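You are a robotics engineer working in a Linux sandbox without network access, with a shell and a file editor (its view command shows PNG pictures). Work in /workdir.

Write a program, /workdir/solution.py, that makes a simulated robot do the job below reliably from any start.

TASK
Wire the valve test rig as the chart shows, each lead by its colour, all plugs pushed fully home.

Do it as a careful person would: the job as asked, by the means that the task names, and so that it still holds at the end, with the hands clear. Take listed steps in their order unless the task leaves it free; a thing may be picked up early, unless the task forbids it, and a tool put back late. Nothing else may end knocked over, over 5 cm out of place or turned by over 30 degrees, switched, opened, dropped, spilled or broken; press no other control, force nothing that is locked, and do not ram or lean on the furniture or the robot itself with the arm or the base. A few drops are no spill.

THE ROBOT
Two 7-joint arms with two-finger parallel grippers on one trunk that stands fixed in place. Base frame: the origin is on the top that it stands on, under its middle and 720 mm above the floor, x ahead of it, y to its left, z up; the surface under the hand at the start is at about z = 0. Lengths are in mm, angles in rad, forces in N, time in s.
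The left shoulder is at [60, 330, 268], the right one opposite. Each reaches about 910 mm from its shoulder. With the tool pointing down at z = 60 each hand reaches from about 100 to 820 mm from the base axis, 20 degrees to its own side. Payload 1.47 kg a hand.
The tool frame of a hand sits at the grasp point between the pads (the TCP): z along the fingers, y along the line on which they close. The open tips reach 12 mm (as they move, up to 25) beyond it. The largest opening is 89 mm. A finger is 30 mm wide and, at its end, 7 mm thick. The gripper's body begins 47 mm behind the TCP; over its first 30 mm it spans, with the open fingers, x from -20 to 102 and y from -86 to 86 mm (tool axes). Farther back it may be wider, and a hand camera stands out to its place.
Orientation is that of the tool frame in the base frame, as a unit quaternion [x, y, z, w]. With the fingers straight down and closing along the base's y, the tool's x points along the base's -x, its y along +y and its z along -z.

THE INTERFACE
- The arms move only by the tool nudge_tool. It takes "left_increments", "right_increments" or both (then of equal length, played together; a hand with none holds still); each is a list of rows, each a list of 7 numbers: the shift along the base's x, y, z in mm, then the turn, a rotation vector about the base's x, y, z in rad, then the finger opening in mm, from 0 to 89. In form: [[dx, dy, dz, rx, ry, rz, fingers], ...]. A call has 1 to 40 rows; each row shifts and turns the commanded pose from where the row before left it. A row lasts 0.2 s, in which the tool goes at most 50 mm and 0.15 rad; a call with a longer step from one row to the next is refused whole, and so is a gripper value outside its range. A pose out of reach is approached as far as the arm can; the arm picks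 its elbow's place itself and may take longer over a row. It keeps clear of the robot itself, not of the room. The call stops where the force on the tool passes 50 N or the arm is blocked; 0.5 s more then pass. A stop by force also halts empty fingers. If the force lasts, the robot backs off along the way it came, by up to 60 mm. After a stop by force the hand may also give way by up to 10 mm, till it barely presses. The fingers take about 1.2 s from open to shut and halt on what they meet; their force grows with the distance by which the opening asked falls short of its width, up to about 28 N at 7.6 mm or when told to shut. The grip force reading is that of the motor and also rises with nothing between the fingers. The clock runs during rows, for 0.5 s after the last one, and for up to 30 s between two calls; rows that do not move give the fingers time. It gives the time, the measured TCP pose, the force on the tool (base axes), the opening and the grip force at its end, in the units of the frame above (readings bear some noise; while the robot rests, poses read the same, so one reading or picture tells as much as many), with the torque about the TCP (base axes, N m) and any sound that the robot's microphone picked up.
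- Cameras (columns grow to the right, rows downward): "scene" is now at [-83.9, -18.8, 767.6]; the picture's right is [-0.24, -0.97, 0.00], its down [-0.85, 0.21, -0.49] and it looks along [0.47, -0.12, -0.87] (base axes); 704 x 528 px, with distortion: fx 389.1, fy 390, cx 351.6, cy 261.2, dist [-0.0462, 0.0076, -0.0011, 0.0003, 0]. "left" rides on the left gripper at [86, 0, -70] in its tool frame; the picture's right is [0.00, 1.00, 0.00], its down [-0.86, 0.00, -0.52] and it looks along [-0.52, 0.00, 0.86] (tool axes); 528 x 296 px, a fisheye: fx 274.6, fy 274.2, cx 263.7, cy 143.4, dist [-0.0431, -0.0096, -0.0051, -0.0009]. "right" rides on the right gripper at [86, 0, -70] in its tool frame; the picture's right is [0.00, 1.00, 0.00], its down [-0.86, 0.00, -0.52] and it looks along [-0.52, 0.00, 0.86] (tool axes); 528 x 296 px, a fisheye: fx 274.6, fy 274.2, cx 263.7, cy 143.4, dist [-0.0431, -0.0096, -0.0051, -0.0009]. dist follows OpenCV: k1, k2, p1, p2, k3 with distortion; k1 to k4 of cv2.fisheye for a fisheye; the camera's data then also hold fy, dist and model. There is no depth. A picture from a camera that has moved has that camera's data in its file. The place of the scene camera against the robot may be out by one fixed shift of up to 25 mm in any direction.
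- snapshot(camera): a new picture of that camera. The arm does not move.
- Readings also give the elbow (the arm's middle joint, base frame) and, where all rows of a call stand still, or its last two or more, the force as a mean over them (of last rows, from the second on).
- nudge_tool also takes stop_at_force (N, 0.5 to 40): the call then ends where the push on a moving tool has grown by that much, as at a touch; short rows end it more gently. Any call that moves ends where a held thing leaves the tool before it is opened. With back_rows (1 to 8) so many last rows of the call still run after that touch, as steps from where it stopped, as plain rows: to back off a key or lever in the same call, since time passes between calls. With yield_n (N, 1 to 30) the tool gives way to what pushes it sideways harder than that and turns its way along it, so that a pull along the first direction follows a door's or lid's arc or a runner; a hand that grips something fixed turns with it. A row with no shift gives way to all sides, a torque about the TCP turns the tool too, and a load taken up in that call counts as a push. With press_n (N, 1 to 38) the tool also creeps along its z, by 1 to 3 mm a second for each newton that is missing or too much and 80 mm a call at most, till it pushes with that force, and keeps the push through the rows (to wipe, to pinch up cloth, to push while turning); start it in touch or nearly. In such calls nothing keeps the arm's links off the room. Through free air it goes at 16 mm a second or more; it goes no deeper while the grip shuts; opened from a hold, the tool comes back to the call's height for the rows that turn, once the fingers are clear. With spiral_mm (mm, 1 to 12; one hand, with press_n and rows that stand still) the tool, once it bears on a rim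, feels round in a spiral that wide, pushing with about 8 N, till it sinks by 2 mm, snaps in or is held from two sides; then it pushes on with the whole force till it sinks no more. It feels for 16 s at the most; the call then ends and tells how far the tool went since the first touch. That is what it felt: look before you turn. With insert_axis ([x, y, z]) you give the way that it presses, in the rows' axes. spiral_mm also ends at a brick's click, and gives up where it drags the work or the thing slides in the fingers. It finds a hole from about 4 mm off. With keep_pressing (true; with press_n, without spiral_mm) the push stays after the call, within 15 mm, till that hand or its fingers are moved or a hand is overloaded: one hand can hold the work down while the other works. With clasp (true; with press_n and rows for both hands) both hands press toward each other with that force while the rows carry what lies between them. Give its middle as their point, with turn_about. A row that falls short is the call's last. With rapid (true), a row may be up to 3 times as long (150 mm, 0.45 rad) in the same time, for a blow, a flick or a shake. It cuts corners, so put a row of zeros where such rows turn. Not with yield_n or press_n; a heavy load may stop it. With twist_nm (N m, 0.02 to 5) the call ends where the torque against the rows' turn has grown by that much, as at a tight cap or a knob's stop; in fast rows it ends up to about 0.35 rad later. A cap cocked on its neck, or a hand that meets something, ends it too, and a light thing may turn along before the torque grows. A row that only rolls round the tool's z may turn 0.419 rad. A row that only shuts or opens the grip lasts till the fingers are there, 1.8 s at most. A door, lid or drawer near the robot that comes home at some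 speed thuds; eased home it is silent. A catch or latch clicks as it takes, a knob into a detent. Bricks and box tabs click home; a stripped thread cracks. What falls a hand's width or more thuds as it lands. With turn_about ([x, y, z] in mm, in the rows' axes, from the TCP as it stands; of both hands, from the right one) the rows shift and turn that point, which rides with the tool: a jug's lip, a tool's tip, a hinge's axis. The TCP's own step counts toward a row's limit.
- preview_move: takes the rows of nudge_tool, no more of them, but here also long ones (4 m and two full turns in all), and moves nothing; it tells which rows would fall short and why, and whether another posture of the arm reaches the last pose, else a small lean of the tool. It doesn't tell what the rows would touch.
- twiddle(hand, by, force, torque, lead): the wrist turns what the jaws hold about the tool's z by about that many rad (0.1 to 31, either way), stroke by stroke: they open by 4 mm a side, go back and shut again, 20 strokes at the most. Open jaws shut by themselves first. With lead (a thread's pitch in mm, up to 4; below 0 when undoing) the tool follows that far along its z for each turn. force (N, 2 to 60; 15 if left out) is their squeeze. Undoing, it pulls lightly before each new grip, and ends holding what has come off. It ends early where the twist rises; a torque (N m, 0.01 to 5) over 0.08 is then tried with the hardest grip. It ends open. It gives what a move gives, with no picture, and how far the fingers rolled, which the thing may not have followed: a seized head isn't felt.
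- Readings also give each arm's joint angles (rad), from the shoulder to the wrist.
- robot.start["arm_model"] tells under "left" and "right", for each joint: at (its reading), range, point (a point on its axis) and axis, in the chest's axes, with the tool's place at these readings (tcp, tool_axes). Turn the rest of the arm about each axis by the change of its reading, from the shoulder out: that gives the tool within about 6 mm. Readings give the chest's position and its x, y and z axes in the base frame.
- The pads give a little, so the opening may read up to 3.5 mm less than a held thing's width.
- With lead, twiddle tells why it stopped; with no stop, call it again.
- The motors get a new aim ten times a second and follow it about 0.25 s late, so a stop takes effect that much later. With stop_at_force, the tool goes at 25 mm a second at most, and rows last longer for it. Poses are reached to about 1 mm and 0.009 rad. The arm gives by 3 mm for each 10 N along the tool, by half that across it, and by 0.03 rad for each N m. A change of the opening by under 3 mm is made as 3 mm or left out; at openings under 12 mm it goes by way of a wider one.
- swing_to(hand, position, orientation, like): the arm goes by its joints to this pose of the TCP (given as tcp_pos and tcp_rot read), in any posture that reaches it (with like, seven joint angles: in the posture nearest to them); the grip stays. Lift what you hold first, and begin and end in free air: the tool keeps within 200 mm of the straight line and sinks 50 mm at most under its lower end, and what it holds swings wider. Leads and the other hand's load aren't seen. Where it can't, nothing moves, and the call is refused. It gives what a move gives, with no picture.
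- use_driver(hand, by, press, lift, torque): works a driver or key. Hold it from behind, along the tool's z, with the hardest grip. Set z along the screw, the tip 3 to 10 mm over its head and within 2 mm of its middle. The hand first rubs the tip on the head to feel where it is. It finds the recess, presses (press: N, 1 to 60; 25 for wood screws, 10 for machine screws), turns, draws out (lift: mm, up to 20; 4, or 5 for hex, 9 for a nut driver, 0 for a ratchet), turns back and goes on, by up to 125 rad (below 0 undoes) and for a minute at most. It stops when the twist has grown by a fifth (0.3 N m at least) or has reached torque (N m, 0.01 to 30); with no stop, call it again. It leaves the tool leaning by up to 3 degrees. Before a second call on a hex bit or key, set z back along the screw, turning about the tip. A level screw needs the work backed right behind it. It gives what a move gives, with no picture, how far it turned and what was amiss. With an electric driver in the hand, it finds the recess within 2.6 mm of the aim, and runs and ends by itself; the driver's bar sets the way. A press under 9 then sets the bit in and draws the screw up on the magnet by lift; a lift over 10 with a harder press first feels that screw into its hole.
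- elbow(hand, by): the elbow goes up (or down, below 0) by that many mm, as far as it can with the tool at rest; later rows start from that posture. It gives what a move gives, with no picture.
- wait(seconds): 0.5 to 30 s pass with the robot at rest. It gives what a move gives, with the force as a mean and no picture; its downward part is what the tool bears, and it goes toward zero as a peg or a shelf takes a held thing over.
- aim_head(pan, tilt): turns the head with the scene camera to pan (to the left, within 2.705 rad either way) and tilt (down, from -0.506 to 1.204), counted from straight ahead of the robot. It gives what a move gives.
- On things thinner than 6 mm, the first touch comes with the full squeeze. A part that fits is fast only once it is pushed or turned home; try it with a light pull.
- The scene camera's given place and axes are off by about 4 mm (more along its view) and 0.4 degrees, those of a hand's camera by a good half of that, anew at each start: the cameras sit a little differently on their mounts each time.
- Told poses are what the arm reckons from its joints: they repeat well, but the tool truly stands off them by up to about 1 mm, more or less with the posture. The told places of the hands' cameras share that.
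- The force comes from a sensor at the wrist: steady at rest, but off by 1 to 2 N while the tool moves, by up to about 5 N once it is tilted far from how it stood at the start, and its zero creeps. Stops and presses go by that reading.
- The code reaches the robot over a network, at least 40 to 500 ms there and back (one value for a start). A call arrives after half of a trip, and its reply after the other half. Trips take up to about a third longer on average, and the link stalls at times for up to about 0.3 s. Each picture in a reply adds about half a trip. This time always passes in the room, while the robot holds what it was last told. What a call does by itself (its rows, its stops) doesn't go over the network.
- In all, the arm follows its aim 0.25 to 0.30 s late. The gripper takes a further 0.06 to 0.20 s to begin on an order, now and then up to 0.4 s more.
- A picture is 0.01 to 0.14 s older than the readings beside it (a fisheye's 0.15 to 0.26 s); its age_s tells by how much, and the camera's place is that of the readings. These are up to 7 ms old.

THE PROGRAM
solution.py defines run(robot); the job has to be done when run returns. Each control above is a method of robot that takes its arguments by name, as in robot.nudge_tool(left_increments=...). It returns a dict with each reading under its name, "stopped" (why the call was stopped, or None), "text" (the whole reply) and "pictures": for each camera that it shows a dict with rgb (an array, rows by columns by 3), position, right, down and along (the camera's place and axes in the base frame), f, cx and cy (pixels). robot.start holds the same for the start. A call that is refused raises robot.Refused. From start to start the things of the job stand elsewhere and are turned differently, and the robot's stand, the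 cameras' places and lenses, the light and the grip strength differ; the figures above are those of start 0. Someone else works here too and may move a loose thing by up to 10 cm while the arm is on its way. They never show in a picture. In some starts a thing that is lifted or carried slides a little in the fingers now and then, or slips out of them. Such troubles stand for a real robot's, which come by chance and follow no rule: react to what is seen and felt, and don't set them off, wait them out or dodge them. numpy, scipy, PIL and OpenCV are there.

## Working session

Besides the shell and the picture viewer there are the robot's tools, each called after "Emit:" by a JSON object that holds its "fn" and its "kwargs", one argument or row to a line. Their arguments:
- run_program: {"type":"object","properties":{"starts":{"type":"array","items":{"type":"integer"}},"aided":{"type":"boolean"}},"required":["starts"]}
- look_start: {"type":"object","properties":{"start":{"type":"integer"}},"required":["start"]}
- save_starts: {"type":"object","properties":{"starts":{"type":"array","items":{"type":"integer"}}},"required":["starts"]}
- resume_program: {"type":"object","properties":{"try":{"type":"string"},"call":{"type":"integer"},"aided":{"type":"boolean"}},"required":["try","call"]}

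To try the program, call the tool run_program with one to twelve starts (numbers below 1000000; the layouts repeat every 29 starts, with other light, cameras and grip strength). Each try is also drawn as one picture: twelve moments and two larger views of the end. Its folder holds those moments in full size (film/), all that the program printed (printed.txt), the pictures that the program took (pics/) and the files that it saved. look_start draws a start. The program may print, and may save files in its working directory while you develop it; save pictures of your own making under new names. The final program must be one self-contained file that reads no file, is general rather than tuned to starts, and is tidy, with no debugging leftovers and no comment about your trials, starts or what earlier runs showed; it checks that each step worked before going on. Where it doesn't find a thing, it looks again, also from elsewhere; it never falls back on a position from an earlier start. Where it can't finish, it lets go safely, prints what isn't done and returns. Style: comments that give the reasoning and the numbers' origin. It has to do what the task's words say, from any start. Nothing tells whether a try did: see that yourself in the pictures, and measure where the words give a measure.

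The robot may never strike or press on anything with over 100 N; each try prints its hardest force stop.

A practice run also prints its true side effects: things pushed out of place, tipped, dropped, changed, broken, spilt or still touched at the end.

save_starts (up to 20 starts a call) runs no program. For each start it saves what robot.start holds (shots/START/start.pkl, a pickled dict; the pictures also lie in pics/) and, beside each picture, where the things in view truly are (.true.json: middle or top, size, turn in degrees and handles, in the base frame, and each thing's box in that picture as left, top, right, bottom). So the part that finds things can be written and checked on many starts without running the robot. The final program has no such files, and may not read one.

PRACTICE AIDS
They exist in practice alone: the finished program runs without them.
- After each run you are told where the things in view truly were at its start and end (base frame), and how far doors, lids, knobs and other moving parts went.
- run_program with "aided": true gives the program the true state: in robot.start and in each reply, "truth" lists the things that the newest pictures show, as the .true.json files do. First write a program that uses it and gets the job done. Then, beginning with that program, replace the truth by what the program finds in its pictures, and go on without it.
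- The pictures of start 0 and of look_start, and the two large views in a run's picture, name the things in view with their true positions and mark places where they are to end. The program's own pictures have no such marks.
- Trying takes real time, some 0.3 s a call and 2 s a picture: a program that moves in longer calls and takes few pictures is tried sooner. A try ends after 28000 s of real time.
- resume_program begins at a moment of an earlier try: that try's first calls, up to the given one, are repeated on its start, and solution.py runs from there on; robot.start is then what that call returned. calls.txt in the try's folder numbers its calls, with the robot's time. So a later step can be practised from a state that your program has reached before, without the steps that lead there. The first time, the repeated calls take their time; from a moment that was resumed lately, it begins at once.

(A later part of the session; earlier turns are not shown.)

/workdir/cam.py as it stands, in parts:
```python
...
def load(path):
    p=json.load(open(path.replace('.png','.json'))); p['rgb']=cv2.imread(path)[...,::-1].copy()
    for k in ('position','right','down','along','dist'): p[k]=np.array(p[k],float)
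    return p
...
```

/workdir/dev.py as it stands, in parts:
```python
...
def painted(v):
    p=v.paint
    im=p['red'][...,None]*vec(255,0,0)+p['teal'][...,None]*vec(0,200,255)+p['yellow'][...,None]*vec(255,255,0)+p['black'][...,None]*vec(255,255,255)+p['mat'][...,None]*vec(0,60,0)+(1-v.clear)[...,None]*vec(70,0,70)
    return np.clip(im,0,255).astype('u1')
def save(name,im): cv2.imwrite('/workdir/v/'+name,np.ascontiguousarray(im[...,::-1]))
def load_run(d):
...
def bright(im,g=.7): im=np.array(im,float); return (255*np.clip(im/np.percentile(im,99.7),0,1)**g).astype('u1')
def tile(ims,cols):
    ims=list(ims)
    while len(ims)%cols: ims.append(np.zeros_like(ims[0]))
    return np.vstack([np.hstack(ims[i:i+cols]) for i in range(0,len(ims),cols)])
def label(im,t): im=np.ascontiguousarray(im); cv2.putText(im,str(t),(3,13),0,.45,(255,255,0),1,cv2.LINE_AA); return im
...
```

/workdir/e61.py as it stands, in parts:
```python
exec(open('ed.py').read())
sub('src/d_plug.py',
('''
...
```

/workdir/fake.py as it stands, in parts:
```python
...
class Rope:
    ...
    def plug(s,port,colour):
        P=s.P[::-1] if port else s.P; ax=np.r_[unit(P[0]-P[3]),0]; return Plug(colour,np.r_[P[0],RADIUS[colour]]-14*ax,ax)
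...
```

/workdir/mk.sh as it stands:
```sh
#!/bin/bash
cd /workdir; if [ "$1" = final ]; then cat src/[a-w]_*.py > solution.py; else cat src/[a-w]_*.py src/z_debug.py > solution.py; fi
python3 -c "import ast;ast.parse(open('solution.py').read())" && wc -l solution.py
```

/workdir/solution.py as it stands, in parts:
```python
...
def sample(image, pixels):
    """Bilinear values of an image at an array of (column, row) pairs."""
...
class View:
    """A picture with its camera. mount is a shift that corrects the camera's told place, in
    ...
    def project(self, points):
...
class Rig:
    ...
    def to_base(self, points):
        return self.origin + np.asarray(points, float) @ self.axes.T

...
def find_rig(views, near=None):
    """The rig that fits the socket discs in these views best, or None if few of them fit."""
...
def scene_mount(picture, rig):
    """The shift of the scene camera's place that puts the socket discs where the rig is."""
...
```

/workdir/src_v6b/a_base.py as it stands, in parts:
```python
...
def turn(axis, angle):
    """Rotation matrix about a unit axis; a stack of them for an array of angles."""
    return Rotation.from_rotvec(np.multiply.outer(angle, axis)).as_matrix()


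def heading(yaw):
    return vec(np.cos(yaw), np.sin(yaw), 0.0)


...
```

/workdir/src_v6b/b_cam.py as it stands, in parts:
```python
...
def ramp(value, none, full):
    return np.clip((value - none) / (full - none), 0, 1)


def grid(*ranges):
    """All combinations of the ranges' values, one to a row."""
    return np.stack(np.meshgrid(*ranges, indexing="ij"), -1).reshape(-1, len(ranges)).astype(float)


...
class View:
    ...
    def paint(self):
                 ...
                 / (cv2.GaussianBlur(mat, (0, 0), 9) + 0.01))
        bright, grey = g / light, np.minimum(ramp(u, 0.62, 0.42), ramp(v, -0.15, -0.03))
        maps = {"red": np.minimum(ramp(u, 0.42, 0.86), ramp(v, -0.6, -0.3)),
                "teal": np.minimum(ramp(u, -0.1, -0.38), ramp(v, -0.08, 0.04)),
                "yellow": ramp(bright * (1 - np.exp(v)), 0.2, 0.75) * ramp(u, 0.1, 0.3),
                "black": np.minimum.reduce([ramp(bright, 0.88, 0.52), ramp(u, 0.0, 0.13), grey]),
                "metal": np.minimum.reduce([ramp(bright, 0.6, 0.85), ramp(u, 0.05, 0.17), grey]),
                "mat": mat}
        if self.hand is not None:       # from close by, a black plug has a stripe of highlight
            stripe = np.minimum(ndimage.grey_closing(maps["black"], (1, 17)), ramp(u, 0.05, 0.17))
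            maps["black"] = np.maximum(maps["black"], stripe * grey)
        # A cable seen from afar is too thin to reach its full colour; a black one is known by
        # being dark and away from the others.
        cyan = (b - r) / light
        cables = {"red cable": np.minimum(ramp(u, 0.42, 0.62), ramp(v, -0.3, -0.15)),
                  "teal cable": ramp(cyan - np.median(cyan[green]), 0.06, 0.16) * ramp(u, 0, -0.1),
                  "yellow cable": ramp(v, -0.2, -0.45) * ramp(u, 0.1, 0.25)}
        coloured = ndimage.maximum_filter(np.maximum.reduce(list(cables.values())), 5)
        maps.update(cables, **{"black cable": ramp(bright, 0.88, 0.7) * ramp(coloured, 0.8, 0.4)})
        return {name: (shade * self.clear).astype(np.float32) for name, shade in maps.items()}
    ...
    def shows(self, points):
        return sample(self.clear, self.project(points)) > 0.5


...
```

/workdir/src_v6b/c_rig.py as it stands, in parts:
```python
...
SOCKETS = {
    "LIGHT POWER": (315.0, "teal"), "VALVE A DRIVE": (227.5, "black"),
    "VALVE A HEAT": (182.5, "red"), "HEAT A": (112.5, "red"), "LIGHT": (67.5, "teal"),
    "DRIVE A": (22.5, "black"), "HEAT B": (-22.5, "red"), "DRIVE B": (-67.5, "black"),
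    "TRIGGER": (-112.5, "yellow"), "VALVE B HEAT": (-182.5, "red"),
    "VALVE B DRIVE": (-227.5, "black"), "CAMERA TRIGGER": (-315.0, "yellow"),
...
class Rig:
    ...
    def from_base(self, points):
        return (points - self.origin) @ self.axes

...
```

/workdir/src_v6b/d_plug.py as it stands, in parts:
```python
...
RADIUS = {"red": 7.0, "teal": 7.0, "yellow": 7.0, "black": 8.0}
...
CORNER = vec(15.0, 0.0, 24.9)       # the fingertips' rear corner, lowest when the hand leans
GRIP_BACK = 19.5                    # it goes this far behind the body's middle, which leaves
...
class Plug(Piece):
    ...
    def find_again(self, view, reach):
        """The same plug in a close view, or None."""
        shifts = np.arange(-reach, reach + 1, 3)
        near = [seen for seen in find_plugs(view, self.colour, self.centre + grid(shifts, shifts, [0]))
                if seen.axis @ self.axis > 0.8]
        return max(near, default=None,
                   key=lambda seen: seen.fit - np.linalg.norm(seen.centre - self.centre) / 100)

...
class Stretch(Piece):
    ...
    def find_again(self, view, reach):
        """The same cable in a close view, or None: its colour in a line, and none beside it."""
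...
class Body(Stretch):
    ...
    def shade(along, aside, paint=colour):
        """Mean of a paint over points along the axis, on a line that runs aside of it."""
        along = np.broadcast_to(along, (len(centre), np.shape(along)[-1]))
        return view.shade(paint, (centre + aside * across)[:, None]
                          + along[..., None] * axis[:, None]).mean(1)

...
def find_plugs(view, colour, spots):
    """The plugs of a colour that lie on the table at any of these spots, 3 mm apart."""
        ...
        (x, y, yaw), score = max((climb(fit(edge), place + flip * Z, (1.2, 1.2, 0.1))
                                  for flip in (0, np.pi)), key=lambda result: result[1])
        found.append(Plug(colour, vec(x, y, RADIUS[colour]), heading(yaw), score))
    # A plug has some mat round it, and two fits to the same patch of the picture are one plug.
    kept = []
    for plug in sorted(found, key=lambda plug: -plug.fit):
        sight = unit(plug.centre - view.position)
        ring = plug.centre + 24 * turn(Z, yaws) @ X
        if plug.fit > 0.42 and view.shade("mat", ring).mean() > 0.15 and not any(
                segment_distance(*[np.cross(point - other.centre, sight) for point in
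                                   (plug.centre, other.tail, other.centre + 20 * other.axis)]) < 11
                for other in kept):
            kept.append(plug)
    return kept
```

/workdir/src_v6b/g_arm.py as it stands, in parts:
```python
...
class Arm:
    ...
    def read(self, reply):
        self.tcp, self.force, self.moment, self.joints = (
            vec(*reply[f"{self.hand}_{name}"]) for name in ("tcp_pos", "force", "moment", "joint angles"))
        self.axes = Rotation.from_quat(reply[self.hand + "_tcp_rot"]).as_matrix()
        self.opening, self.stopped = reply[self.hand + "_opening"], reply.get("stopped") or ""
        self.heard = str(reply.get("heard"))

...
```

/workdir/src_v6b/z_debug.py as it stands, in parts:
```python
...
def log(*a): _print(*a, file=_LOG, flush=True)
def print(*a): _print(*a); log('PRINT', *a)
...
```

View /workdir/v/a.png

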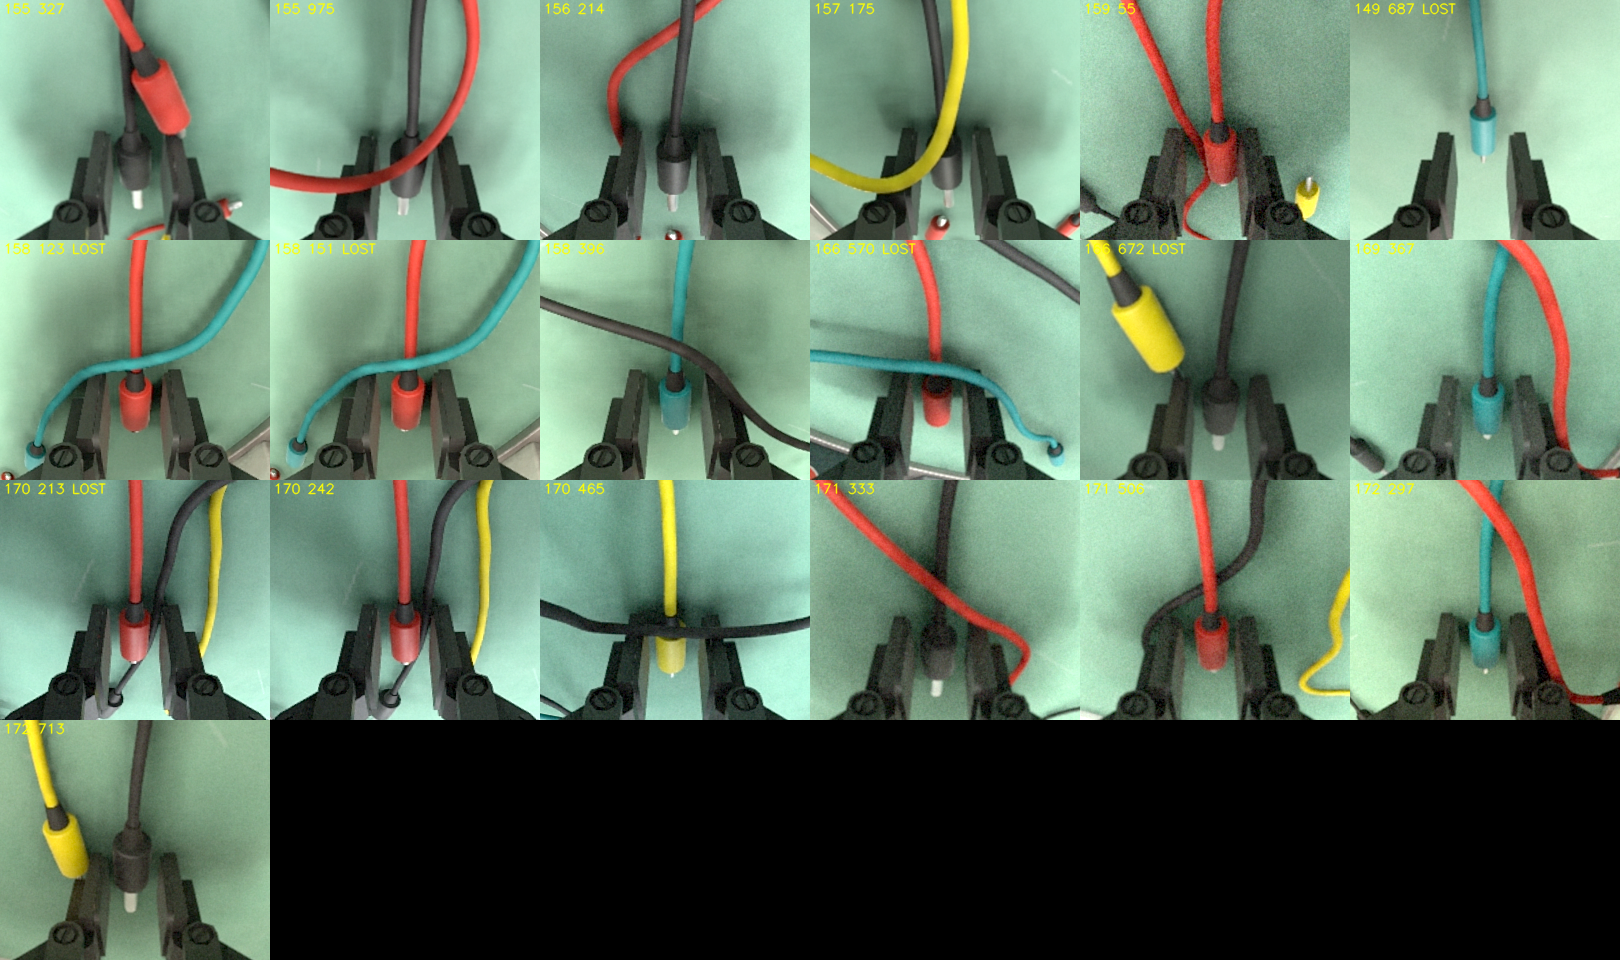

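```bash
cd /workdir && python3 - <<'E'
p='src/d_plug.py'; s=open(p).read()
old='''        if plug.fit > 0.42 and view.shade("mat", ring).mean() > 0.15 and not any(
'''
new='''        if plug.fit > 0.42 and view.shade("mat", ring).sum() > 0.15 * view.shows(ring).sum() and not any(
'''
assert s.count(old)==1; open(p,'w').write(s.replace(old,new))
E
python3 t73.py | grep LOST; cat > t74.py <<'E'
from dev import *
rig,M,view=load_run('runs/032_start149')
ims=[]
for n in (683,687,707,711,243,239):
    if n in M:
        v=view(n); ims+= [cv2.resize(x[60:230,190:340],None,fx=2.5,fy=2.5,interpolation=0) for x in (v.picture['rgb'],painted(v))]
save('a.png',tile(ims,4))
v=view(687); print(v.picture['rgb'][172,248:280:2])
E
python3 t74.py; grep -n "snap" runs/032_start149/log.txt | sed -n '/ 6[789][0-9]\|:6[789][0-9]\|:7[01][0-9]/p' | cut -c1-80
```

```text
149 687 LIGHT POWER LOST fit 0.53 [0. 0. 0.] 0.0 mat 0.60 0.57
158 123 HEAT A LOST fit 0.73 [0. 0. 0.] 0.0 mat 0.13 0.77
158 151 HEAT A LOST fit 0.66 [-4.05  0.75  0.  ] -5.0 mat 0.08 0.80
166 570 VALVE A HEAT LOST fit 0.74 [-1.4  -0.22  0.  ] 0.0 mat 0.08 0.75
166 672 VALVE B DRIVE LOST fit 0.73 [-1.    0.02  0.  ] 0.0 mat 0.14 0.78
170 213 HEAT B LOST fit 0.68 [-5.36 -0.51  0.  ] 0.0 mat 0.14 None
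[[ 68  90  72]
 [ 55  82  72]
 [ 35  78  74]
 [ 31  83  81]
 [ 33  88  85]
 [ 37  92  88]
 [ 53 104 100]
 [ 70 114 110]
 [ 76 117 114]
 [ 68 111 108]
 [ 60 106 103]
 [ 56 104 101]
 [ 43  94  90]
 [ 39  86  80]
 [ 56  87  75]
 [ 63  85  69]]
696:671 scene_view<survey snap scene
698:673 survey<work snap left
700:675 survey<work snap right
710:683 hover<connect snap left
714:687 come_near<connect snap left
723:695 scene_view<survey snap scene
725:697 survey<work snap left
727:699 survey<work snap right
738:708 hover<connect snap left
741:711 come_near<connect snap left
```

View /workdir/v/a.png

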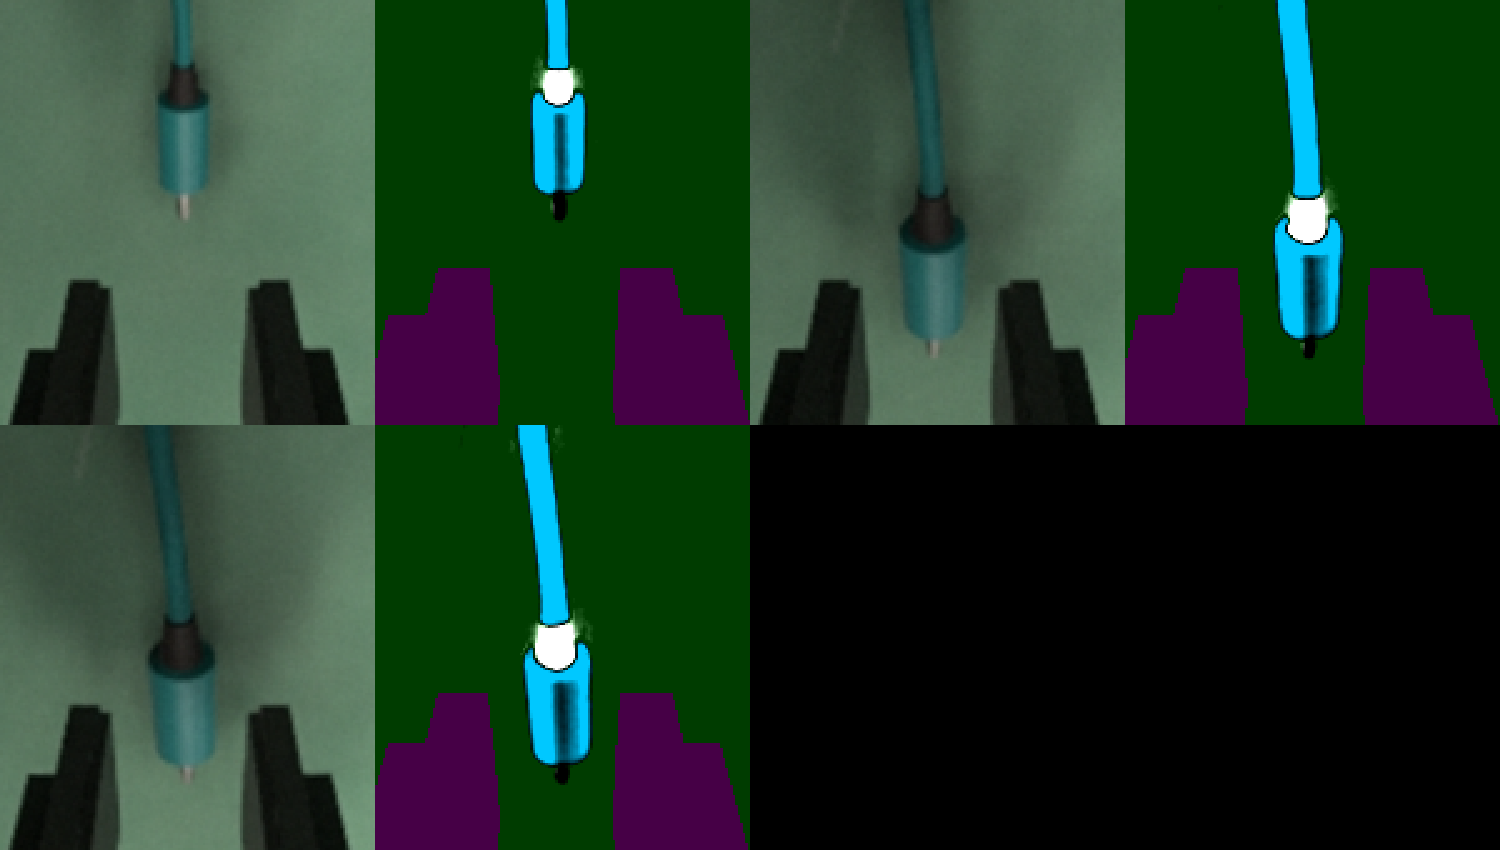

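```bash
cd /workdir && cat > t75.py <<'E'
from dev import *
import re
out={}
for d in sorted(glob.glob('runs/03[12]_start*')):
    rig,M,view=load_run(d); L=open(d+'/log.txt').read().split('\n')
    for i,l in enumerate(L):
        if l.startswith('DO'): do=l
        m=re.match(r'(\d+) (comb<connect|come_near<connect) snap',l)
        if m:
            n=int(m[1]); v=view(n); name=re.match(r'DO \d+ \w+ \w+ (.*?) socket',do)[1]; col=SOCKETS[name][1]
            tcp,axes,op=v.hand; yaw=np.arctan2(-axes[1,0],-axes[0,0]); c=(tcp+axes@CORNER)*(1,1,0)+GRIP_BACK*heading(yaw)+RADIUS[col]*Z
            if m[2][:4]!='comb' and rig.from_base(tcp)[0]>-135: c=c+5*rig.inward
            got=Plug(col,c,heading(yaw)).find_again(v,9)
            out[d[-3:],n]=(col,got and (got.fit,got.centre,got.yaw))
pickle.dump(out,open(sys.argv[1],'wb'))
for col in RADIUS:
    f=sorted((x[1][0] if x[1] else 0,k) for k,x in out.items() if x[0]==col); print(col,len(f),'median %.2f'%f[len(f)//2][0],[('%.2f'%a,k) for a,k in f[:7]])
E
python3 t75.py f_old.pkl; python3 - <<'E'
p='/workdir/src/b_cam.py'; s=open(p).read()
old='''        if self.hand is not None:       # from close by, a black plug has a stripe of highlight
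            stripe = np.minimum(ndimage.grey_closing(maps["black"], (1, 17)), ramp(u, 0.05, 0.17))
            maps["black"] = np.maximum(maps["black"], stripe * grey)
'''
new='''        if self.hand is not None:       # from close by, a plug has a pale stripe of highlight
            for name, pale in (("black", ramp(u, 0.05, 0.17) * grey), ("red", ramp(u, 0.4, 0.55)),
                               ("teal", ramp(u, 0.1, 0.0) * ramp(v, 0.04, 0.12))):
                stripe = np.minimum(ndimage.grey_closing(maps[name], (1, 17)), pale)
                maps[name] = np.maximum(maps[name], stripe)
'''
assert s.count(old)==1; open(p,'w').write(s.replace(old,new))
E
python3 t75.py f_new.pkl; python3 - <<'E'
import pickle,numpy as np
a,b=(pickle.load(open(f'/workdir/f_{x}.pkl','rb')) for x in ('old','new'))
for k in a:
    if a[k][1] and b[k][1]:
        d=np.linalg.norm(a[k][1][1]-b[k][1][1]); y=np.degrees(a[k][1][2]-b[k][1][2])
        if d>0.7 or abs(y)>2: print(k,a[k][0],'%.2f %.2f d %.1f yaw %.1f'%(a[k][1][0],b[k][1][0],d,y))
E
```

```text
red 84 median 0.88 [('0.00', ('170', 213)), ('0.56', ('159', 55)), ('0.73', ('170', 235)), ('0.74', ('170', 242)), ('0.74', ('159', 48)), ('0.75', ('166', 570)), ('0.76', ('159', 309))]
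teal 37 median 0.74 [('0.00', ('170', 793)), ('0.56', ('158', 396)), ('0.56', ('172', 288)), ('0.57', ('149', 687)), ('0.57', ('149', 711)), ('0.62', ('157', 682)), ('0.63', ('160', 873))]
yellow 35 median 0.89 [('0.63', ('170', 465)), ('0.73', ('170', 402)), ('0.74', ('170', 458)), ('0.79', ('149', 186)), ('0.81', ('169', 118)), ('0.84', ('165', 133)), ('0.86', ('159', 253))]
black 75 median 0.75 [('0.51', ('171', 326)), ('0.52', ('172', 704)), ('0.54', ('157', 168)), ('0.55', ('157', 175)), ('0.55', ('171', 333)), ('0.57', ('155', 327)), ('0.58', ('165', 313))]
red 84 median 0.88 [('0.00', ('170', 213)), ('0.55', ('159', 55)), ('0.73', ('170', 235)), ('0.73', ('170', 242)), ('0.74', ('159', 48)), ('0.75', ('166', 570)), ('0.76', ('159', 309))]
teal 37 median 0.83 [('0.56', ('172', 288)), ('0.56', ('158', 396)), ('0.67', ('169', 367)), ('0.69', ('168', 280)), ('0.71', ('172', 297)), ('0.71', ('155', 263)), ('0.71', ('156', 428))]
yellow 35 median 0.89 [('0.63', ('170', 465)), ('0.73', ('170', 402)), ('0.74', ('170', 458)), ('0.79', ('149', 186)), ('0.81', ('169', 118)), ('0.84', ('165', 133)), ('0.86', ('159', 253))]
black 75 median 0.75 [('0.51', ('171', 326)), ('0.52', ('172', 704)), ('0.54', ('157', 168)), ('0.55', ('157', 175)), ('0.55', ('171', 333)), ('0.57', ('155', 327)), ('0.58', ('165', 313))]
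('156', 749) teal 0.74 0.90 d 0.7 yaw -2.1
('157', 682) teal 0.62 0.85 d 0.4 yaw -2.8
('159', 55) red 0.56 0.55 d 1.8 yaw 2.9
('159', 757) teal 0.83 0.88 d 0.9 yaw 0.7
('149', 687) teal 0.57 0.83 d 1.8 yaw -2.9
('149', 711) teal 0.57 0.82 d 1.8 yaw -2.9
('158', 123) red 0.77 0.77 d 2.0 yaw -0.7
('160', 873) teal 0.63 0.86 d 1.1 yaw -2.8
('162', 714) teal 0.71 0.83 d 0.6 yaw -2.9
('165', 662) teal 0.70 0.83 d 0.2 yaw -2.1
('168', 701) teal 0.75 0.86 d 0.8 yaw 0.7
('171', 771) teal 0.66 0.88 d 0.4 yaw -2.8
```

```bash
cd /workdir && python3 - <<'E'
p='/workdir/src/b_cam.py'; s=open(p).read()
old='''("black", ramp(u, 0.05, 0.17) * grey), ("red", ramp(u, 0.4, 0.55)),
'''
new='''("black", ramp(u, 0.05, 0.17) * grey),
'''
assert s.count(old)==1; open(p,'w').write(s.replace(old,new))
E
cat > t76.py <<'E'
from dev import *
for d,n,col,c,yaw in pickle.load(open('cases73.pkl','rb')):
    if n==213:
        rig,M,view=load_run(d); v=view(n)
        sh=np.arange(-12,13,3)
        for p in find_plugs(v,col,c+grid(sh,sh,[0])): print(p.fit,(p.centre-c)@turn(Z,yaw),np.degrees(p.yaw-yaw))
E
python3 t76.py
```

```text
0.7480971 [-0.11 -0.91  0.  ] -181.34446287272132
```

```bash
cd /workdir && ls shots | tr '\n' ' '; cat > t77.py <<'E'
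from dev import *
ims=[]
for s in range(29):
    st=pickle.load(open(f'shots/{s}/start.pkl','rb')); v=View(st['pictures']['scene']); rig=find_rig([v])
    v=View(st['pictures']['scene'],scene_mount(st['pictures']['scene'],rig))
    # the chart leans back; sample its plane
    a,b=np.meshgrid(np.arange(230,-230,-1.7),np.arange(0,1,1/190)); 
    P=rig.to_base(np.stack([210-90*b,a,420-330*b],-1))
    ims.append(label(bright(sample(np.asarray(v.picture['rgb']),v.project(P)),1),s))
save('a.png',tile(ims,6))
E
python3 t77.py; python3 -m pyflakes --version; ./mk.sh final; awk 'length>105' solution.py | wc -l; awk '{print length}' solution.py | sort -n | tail -3
```

```text
0 1 10 11 12 13 14 15 16 17 18 19 2 20 21 22 23 24 25 26 27 28 29 3 30 31 32 33 34 35 36 37 38 39 4 5 6 7 8 9 1689 solution.py
7
108
110
112
python3.13: No module named pyflakes
```

View /workdir/v/a.png

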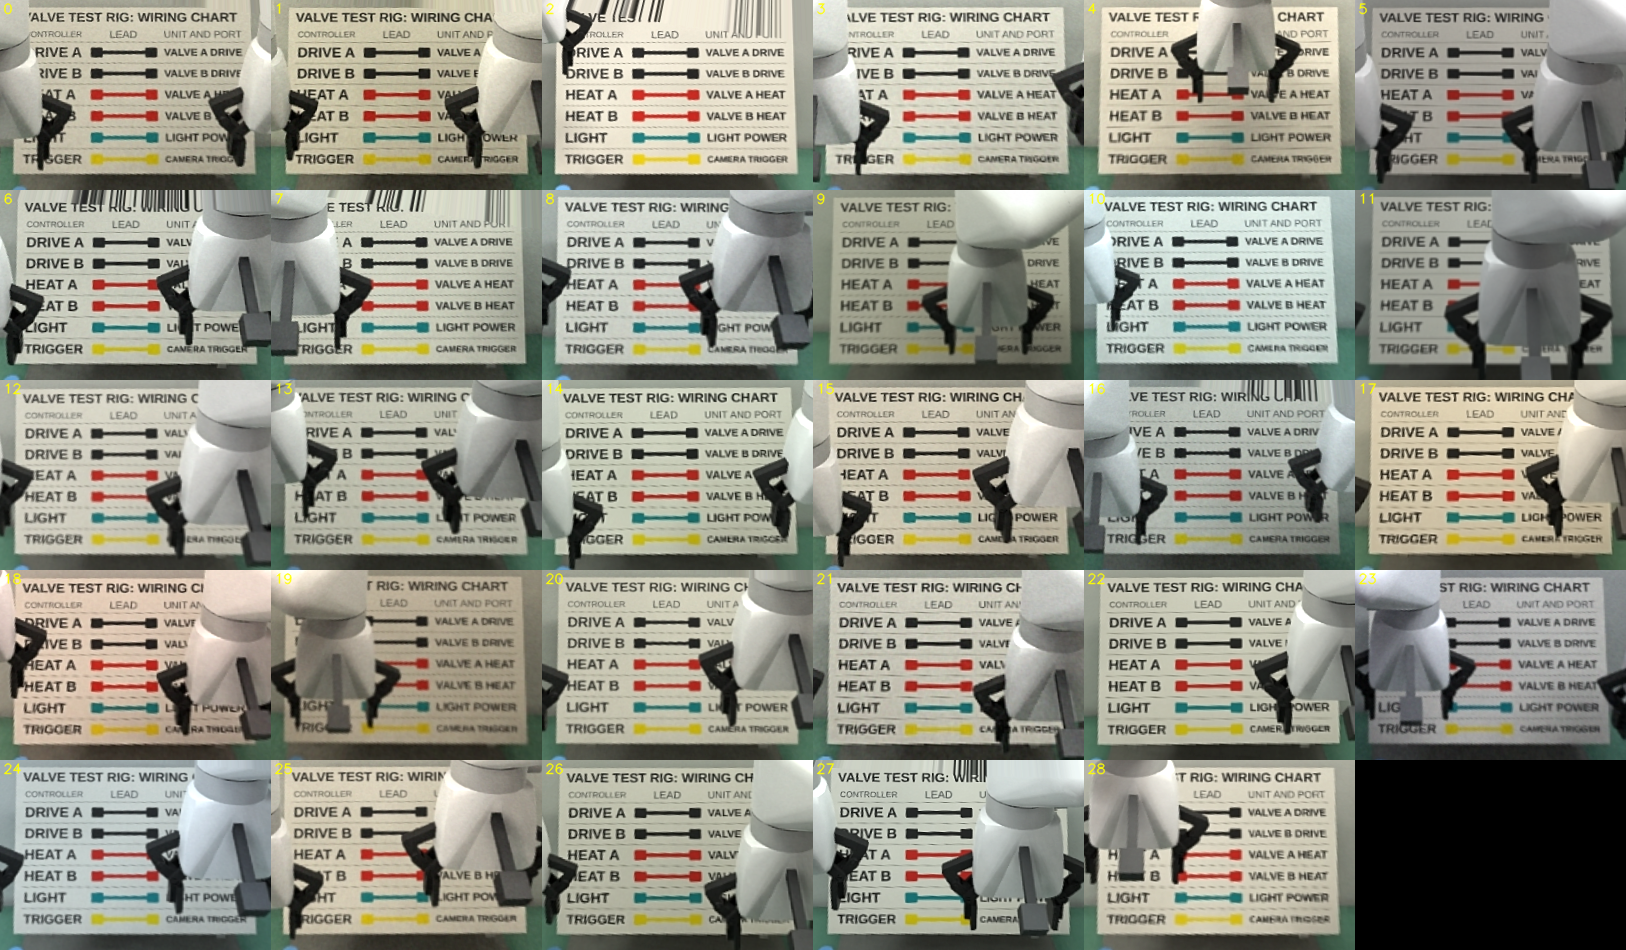

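```bash
cd /workdir && cat > t78.py <<'E'
from dev import *
ims={}
for d in sorted(glob.glob('runs/026_start*')+glob.glob('runs/03*_start*')):
    s=int(d.split('start')[1])%29
    try: rig,M,view=load_run(d)
    except Exception as e: print(d,e); continue
    n=[n for n,m in M.items() if m['cam']=='scene'][-1]; v=view(n)
    a,b=np.meshgrid(np.arange(230,-230,-1.7),np.arange(0,1,1/190)); 
    P=rig.to_base(np.stack([210-90*b,a,420-330*b],-1))
    ims[s]=label(bright(sample(np.asarray(v.picture['rgb']),v.project(P)),1),s)
print(sorted(ims)); save('a.png',tile([ims[k] for k in sorted(ims)],6))
E
python3 t78.py
```

```text
[0, 1, 2, 3, 4, 5, 6, 7, 8, 9, 10, 11, 12, 13, 14, 15, 16, 17, 18, 19, 20, 21, 22, 23, 24, 25, 26, 27]
```

View /workdir/v/a.png

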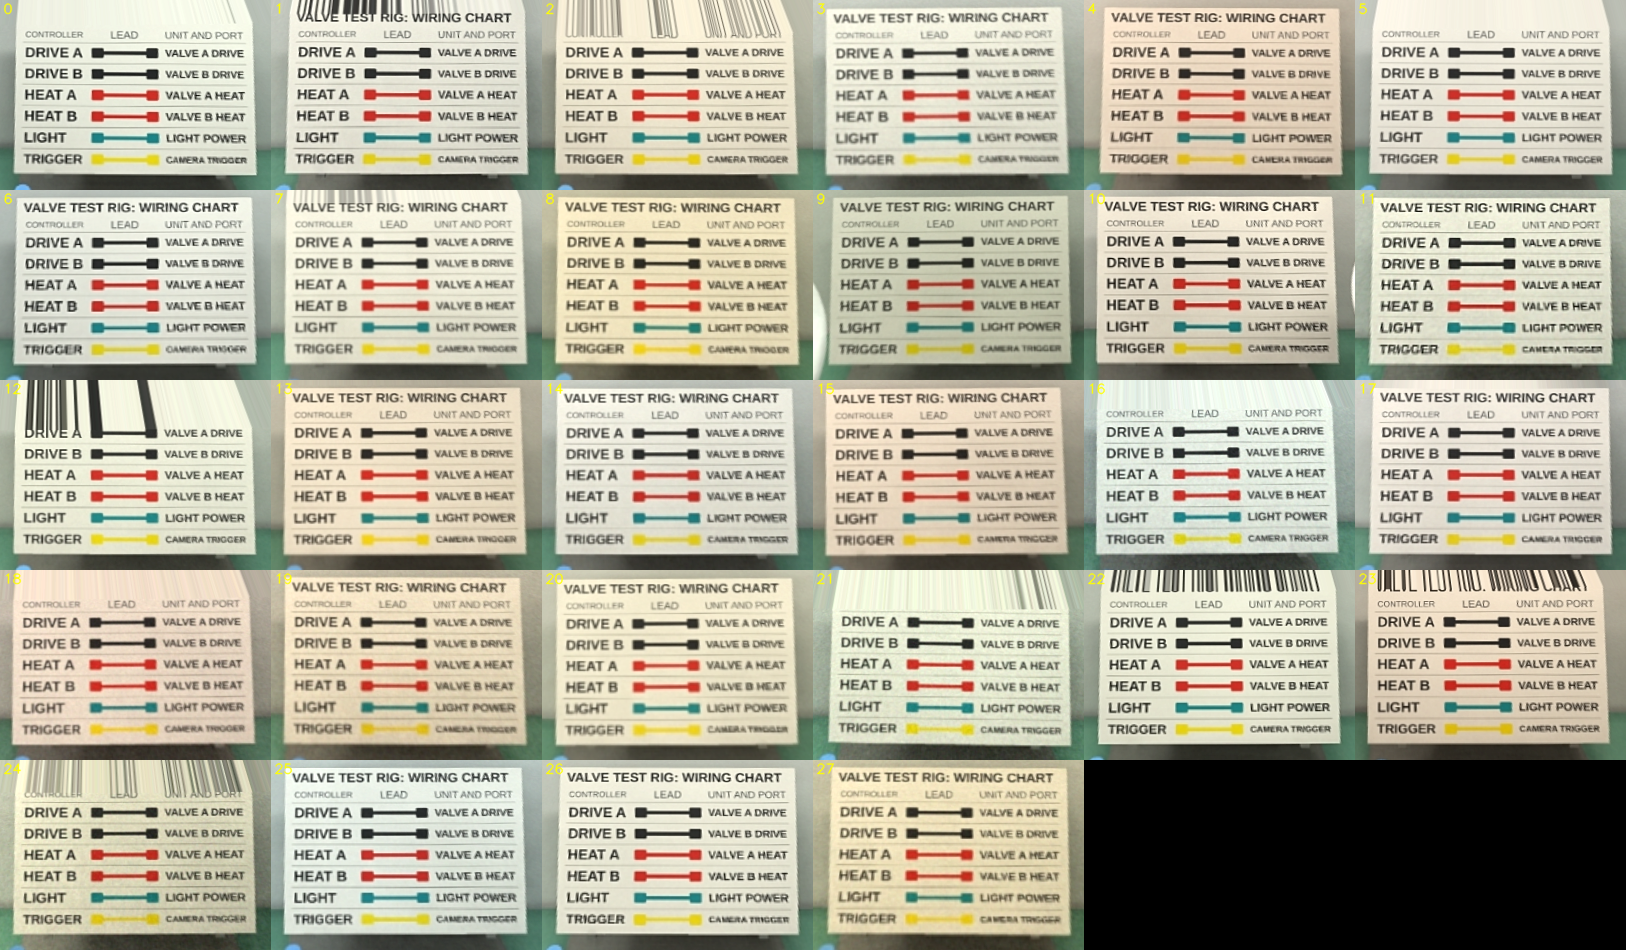

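```bash
cd /workdir && cat > t79.py <<'E'
from dev import *
ims={}
for d in sorted(glob.glob('runs/026_start*')+glob.glob('runs/03*_start*')):
    s=int(d.split('start')[1])%29
    rig,M,view=load_run(d)
    vs=[view(n) for n,m in M.items() if m['who']=='look_from<prepare']
    a,b=np.meshgrid(np.arange(260,-260,-0.65),np.arange(105,30,-0.8)); 
    P=rig.to_base(np.stack([0*a,a,b],-1))
    t=[sample(np.asarray(v.picture['rgb']),v.project(P)) for v in vs]
    im=np.where((a>0)[...,None],t[0],t[-1])
    ims[s]=label(bright(im,.7),s)
print(sorted(ims)); save('a.png',tile([ims[k] for k in sorted(ims)],2))
E
python3 t79.py
```

```text
[0, 1, 2, 3, 4, 5, 6, 7, 8, 9, 10, 11, 12, 13, 14, 15, 16, 17, 18, 19, 20, 21, 22, 23, 24, 25, 26, 27]
```

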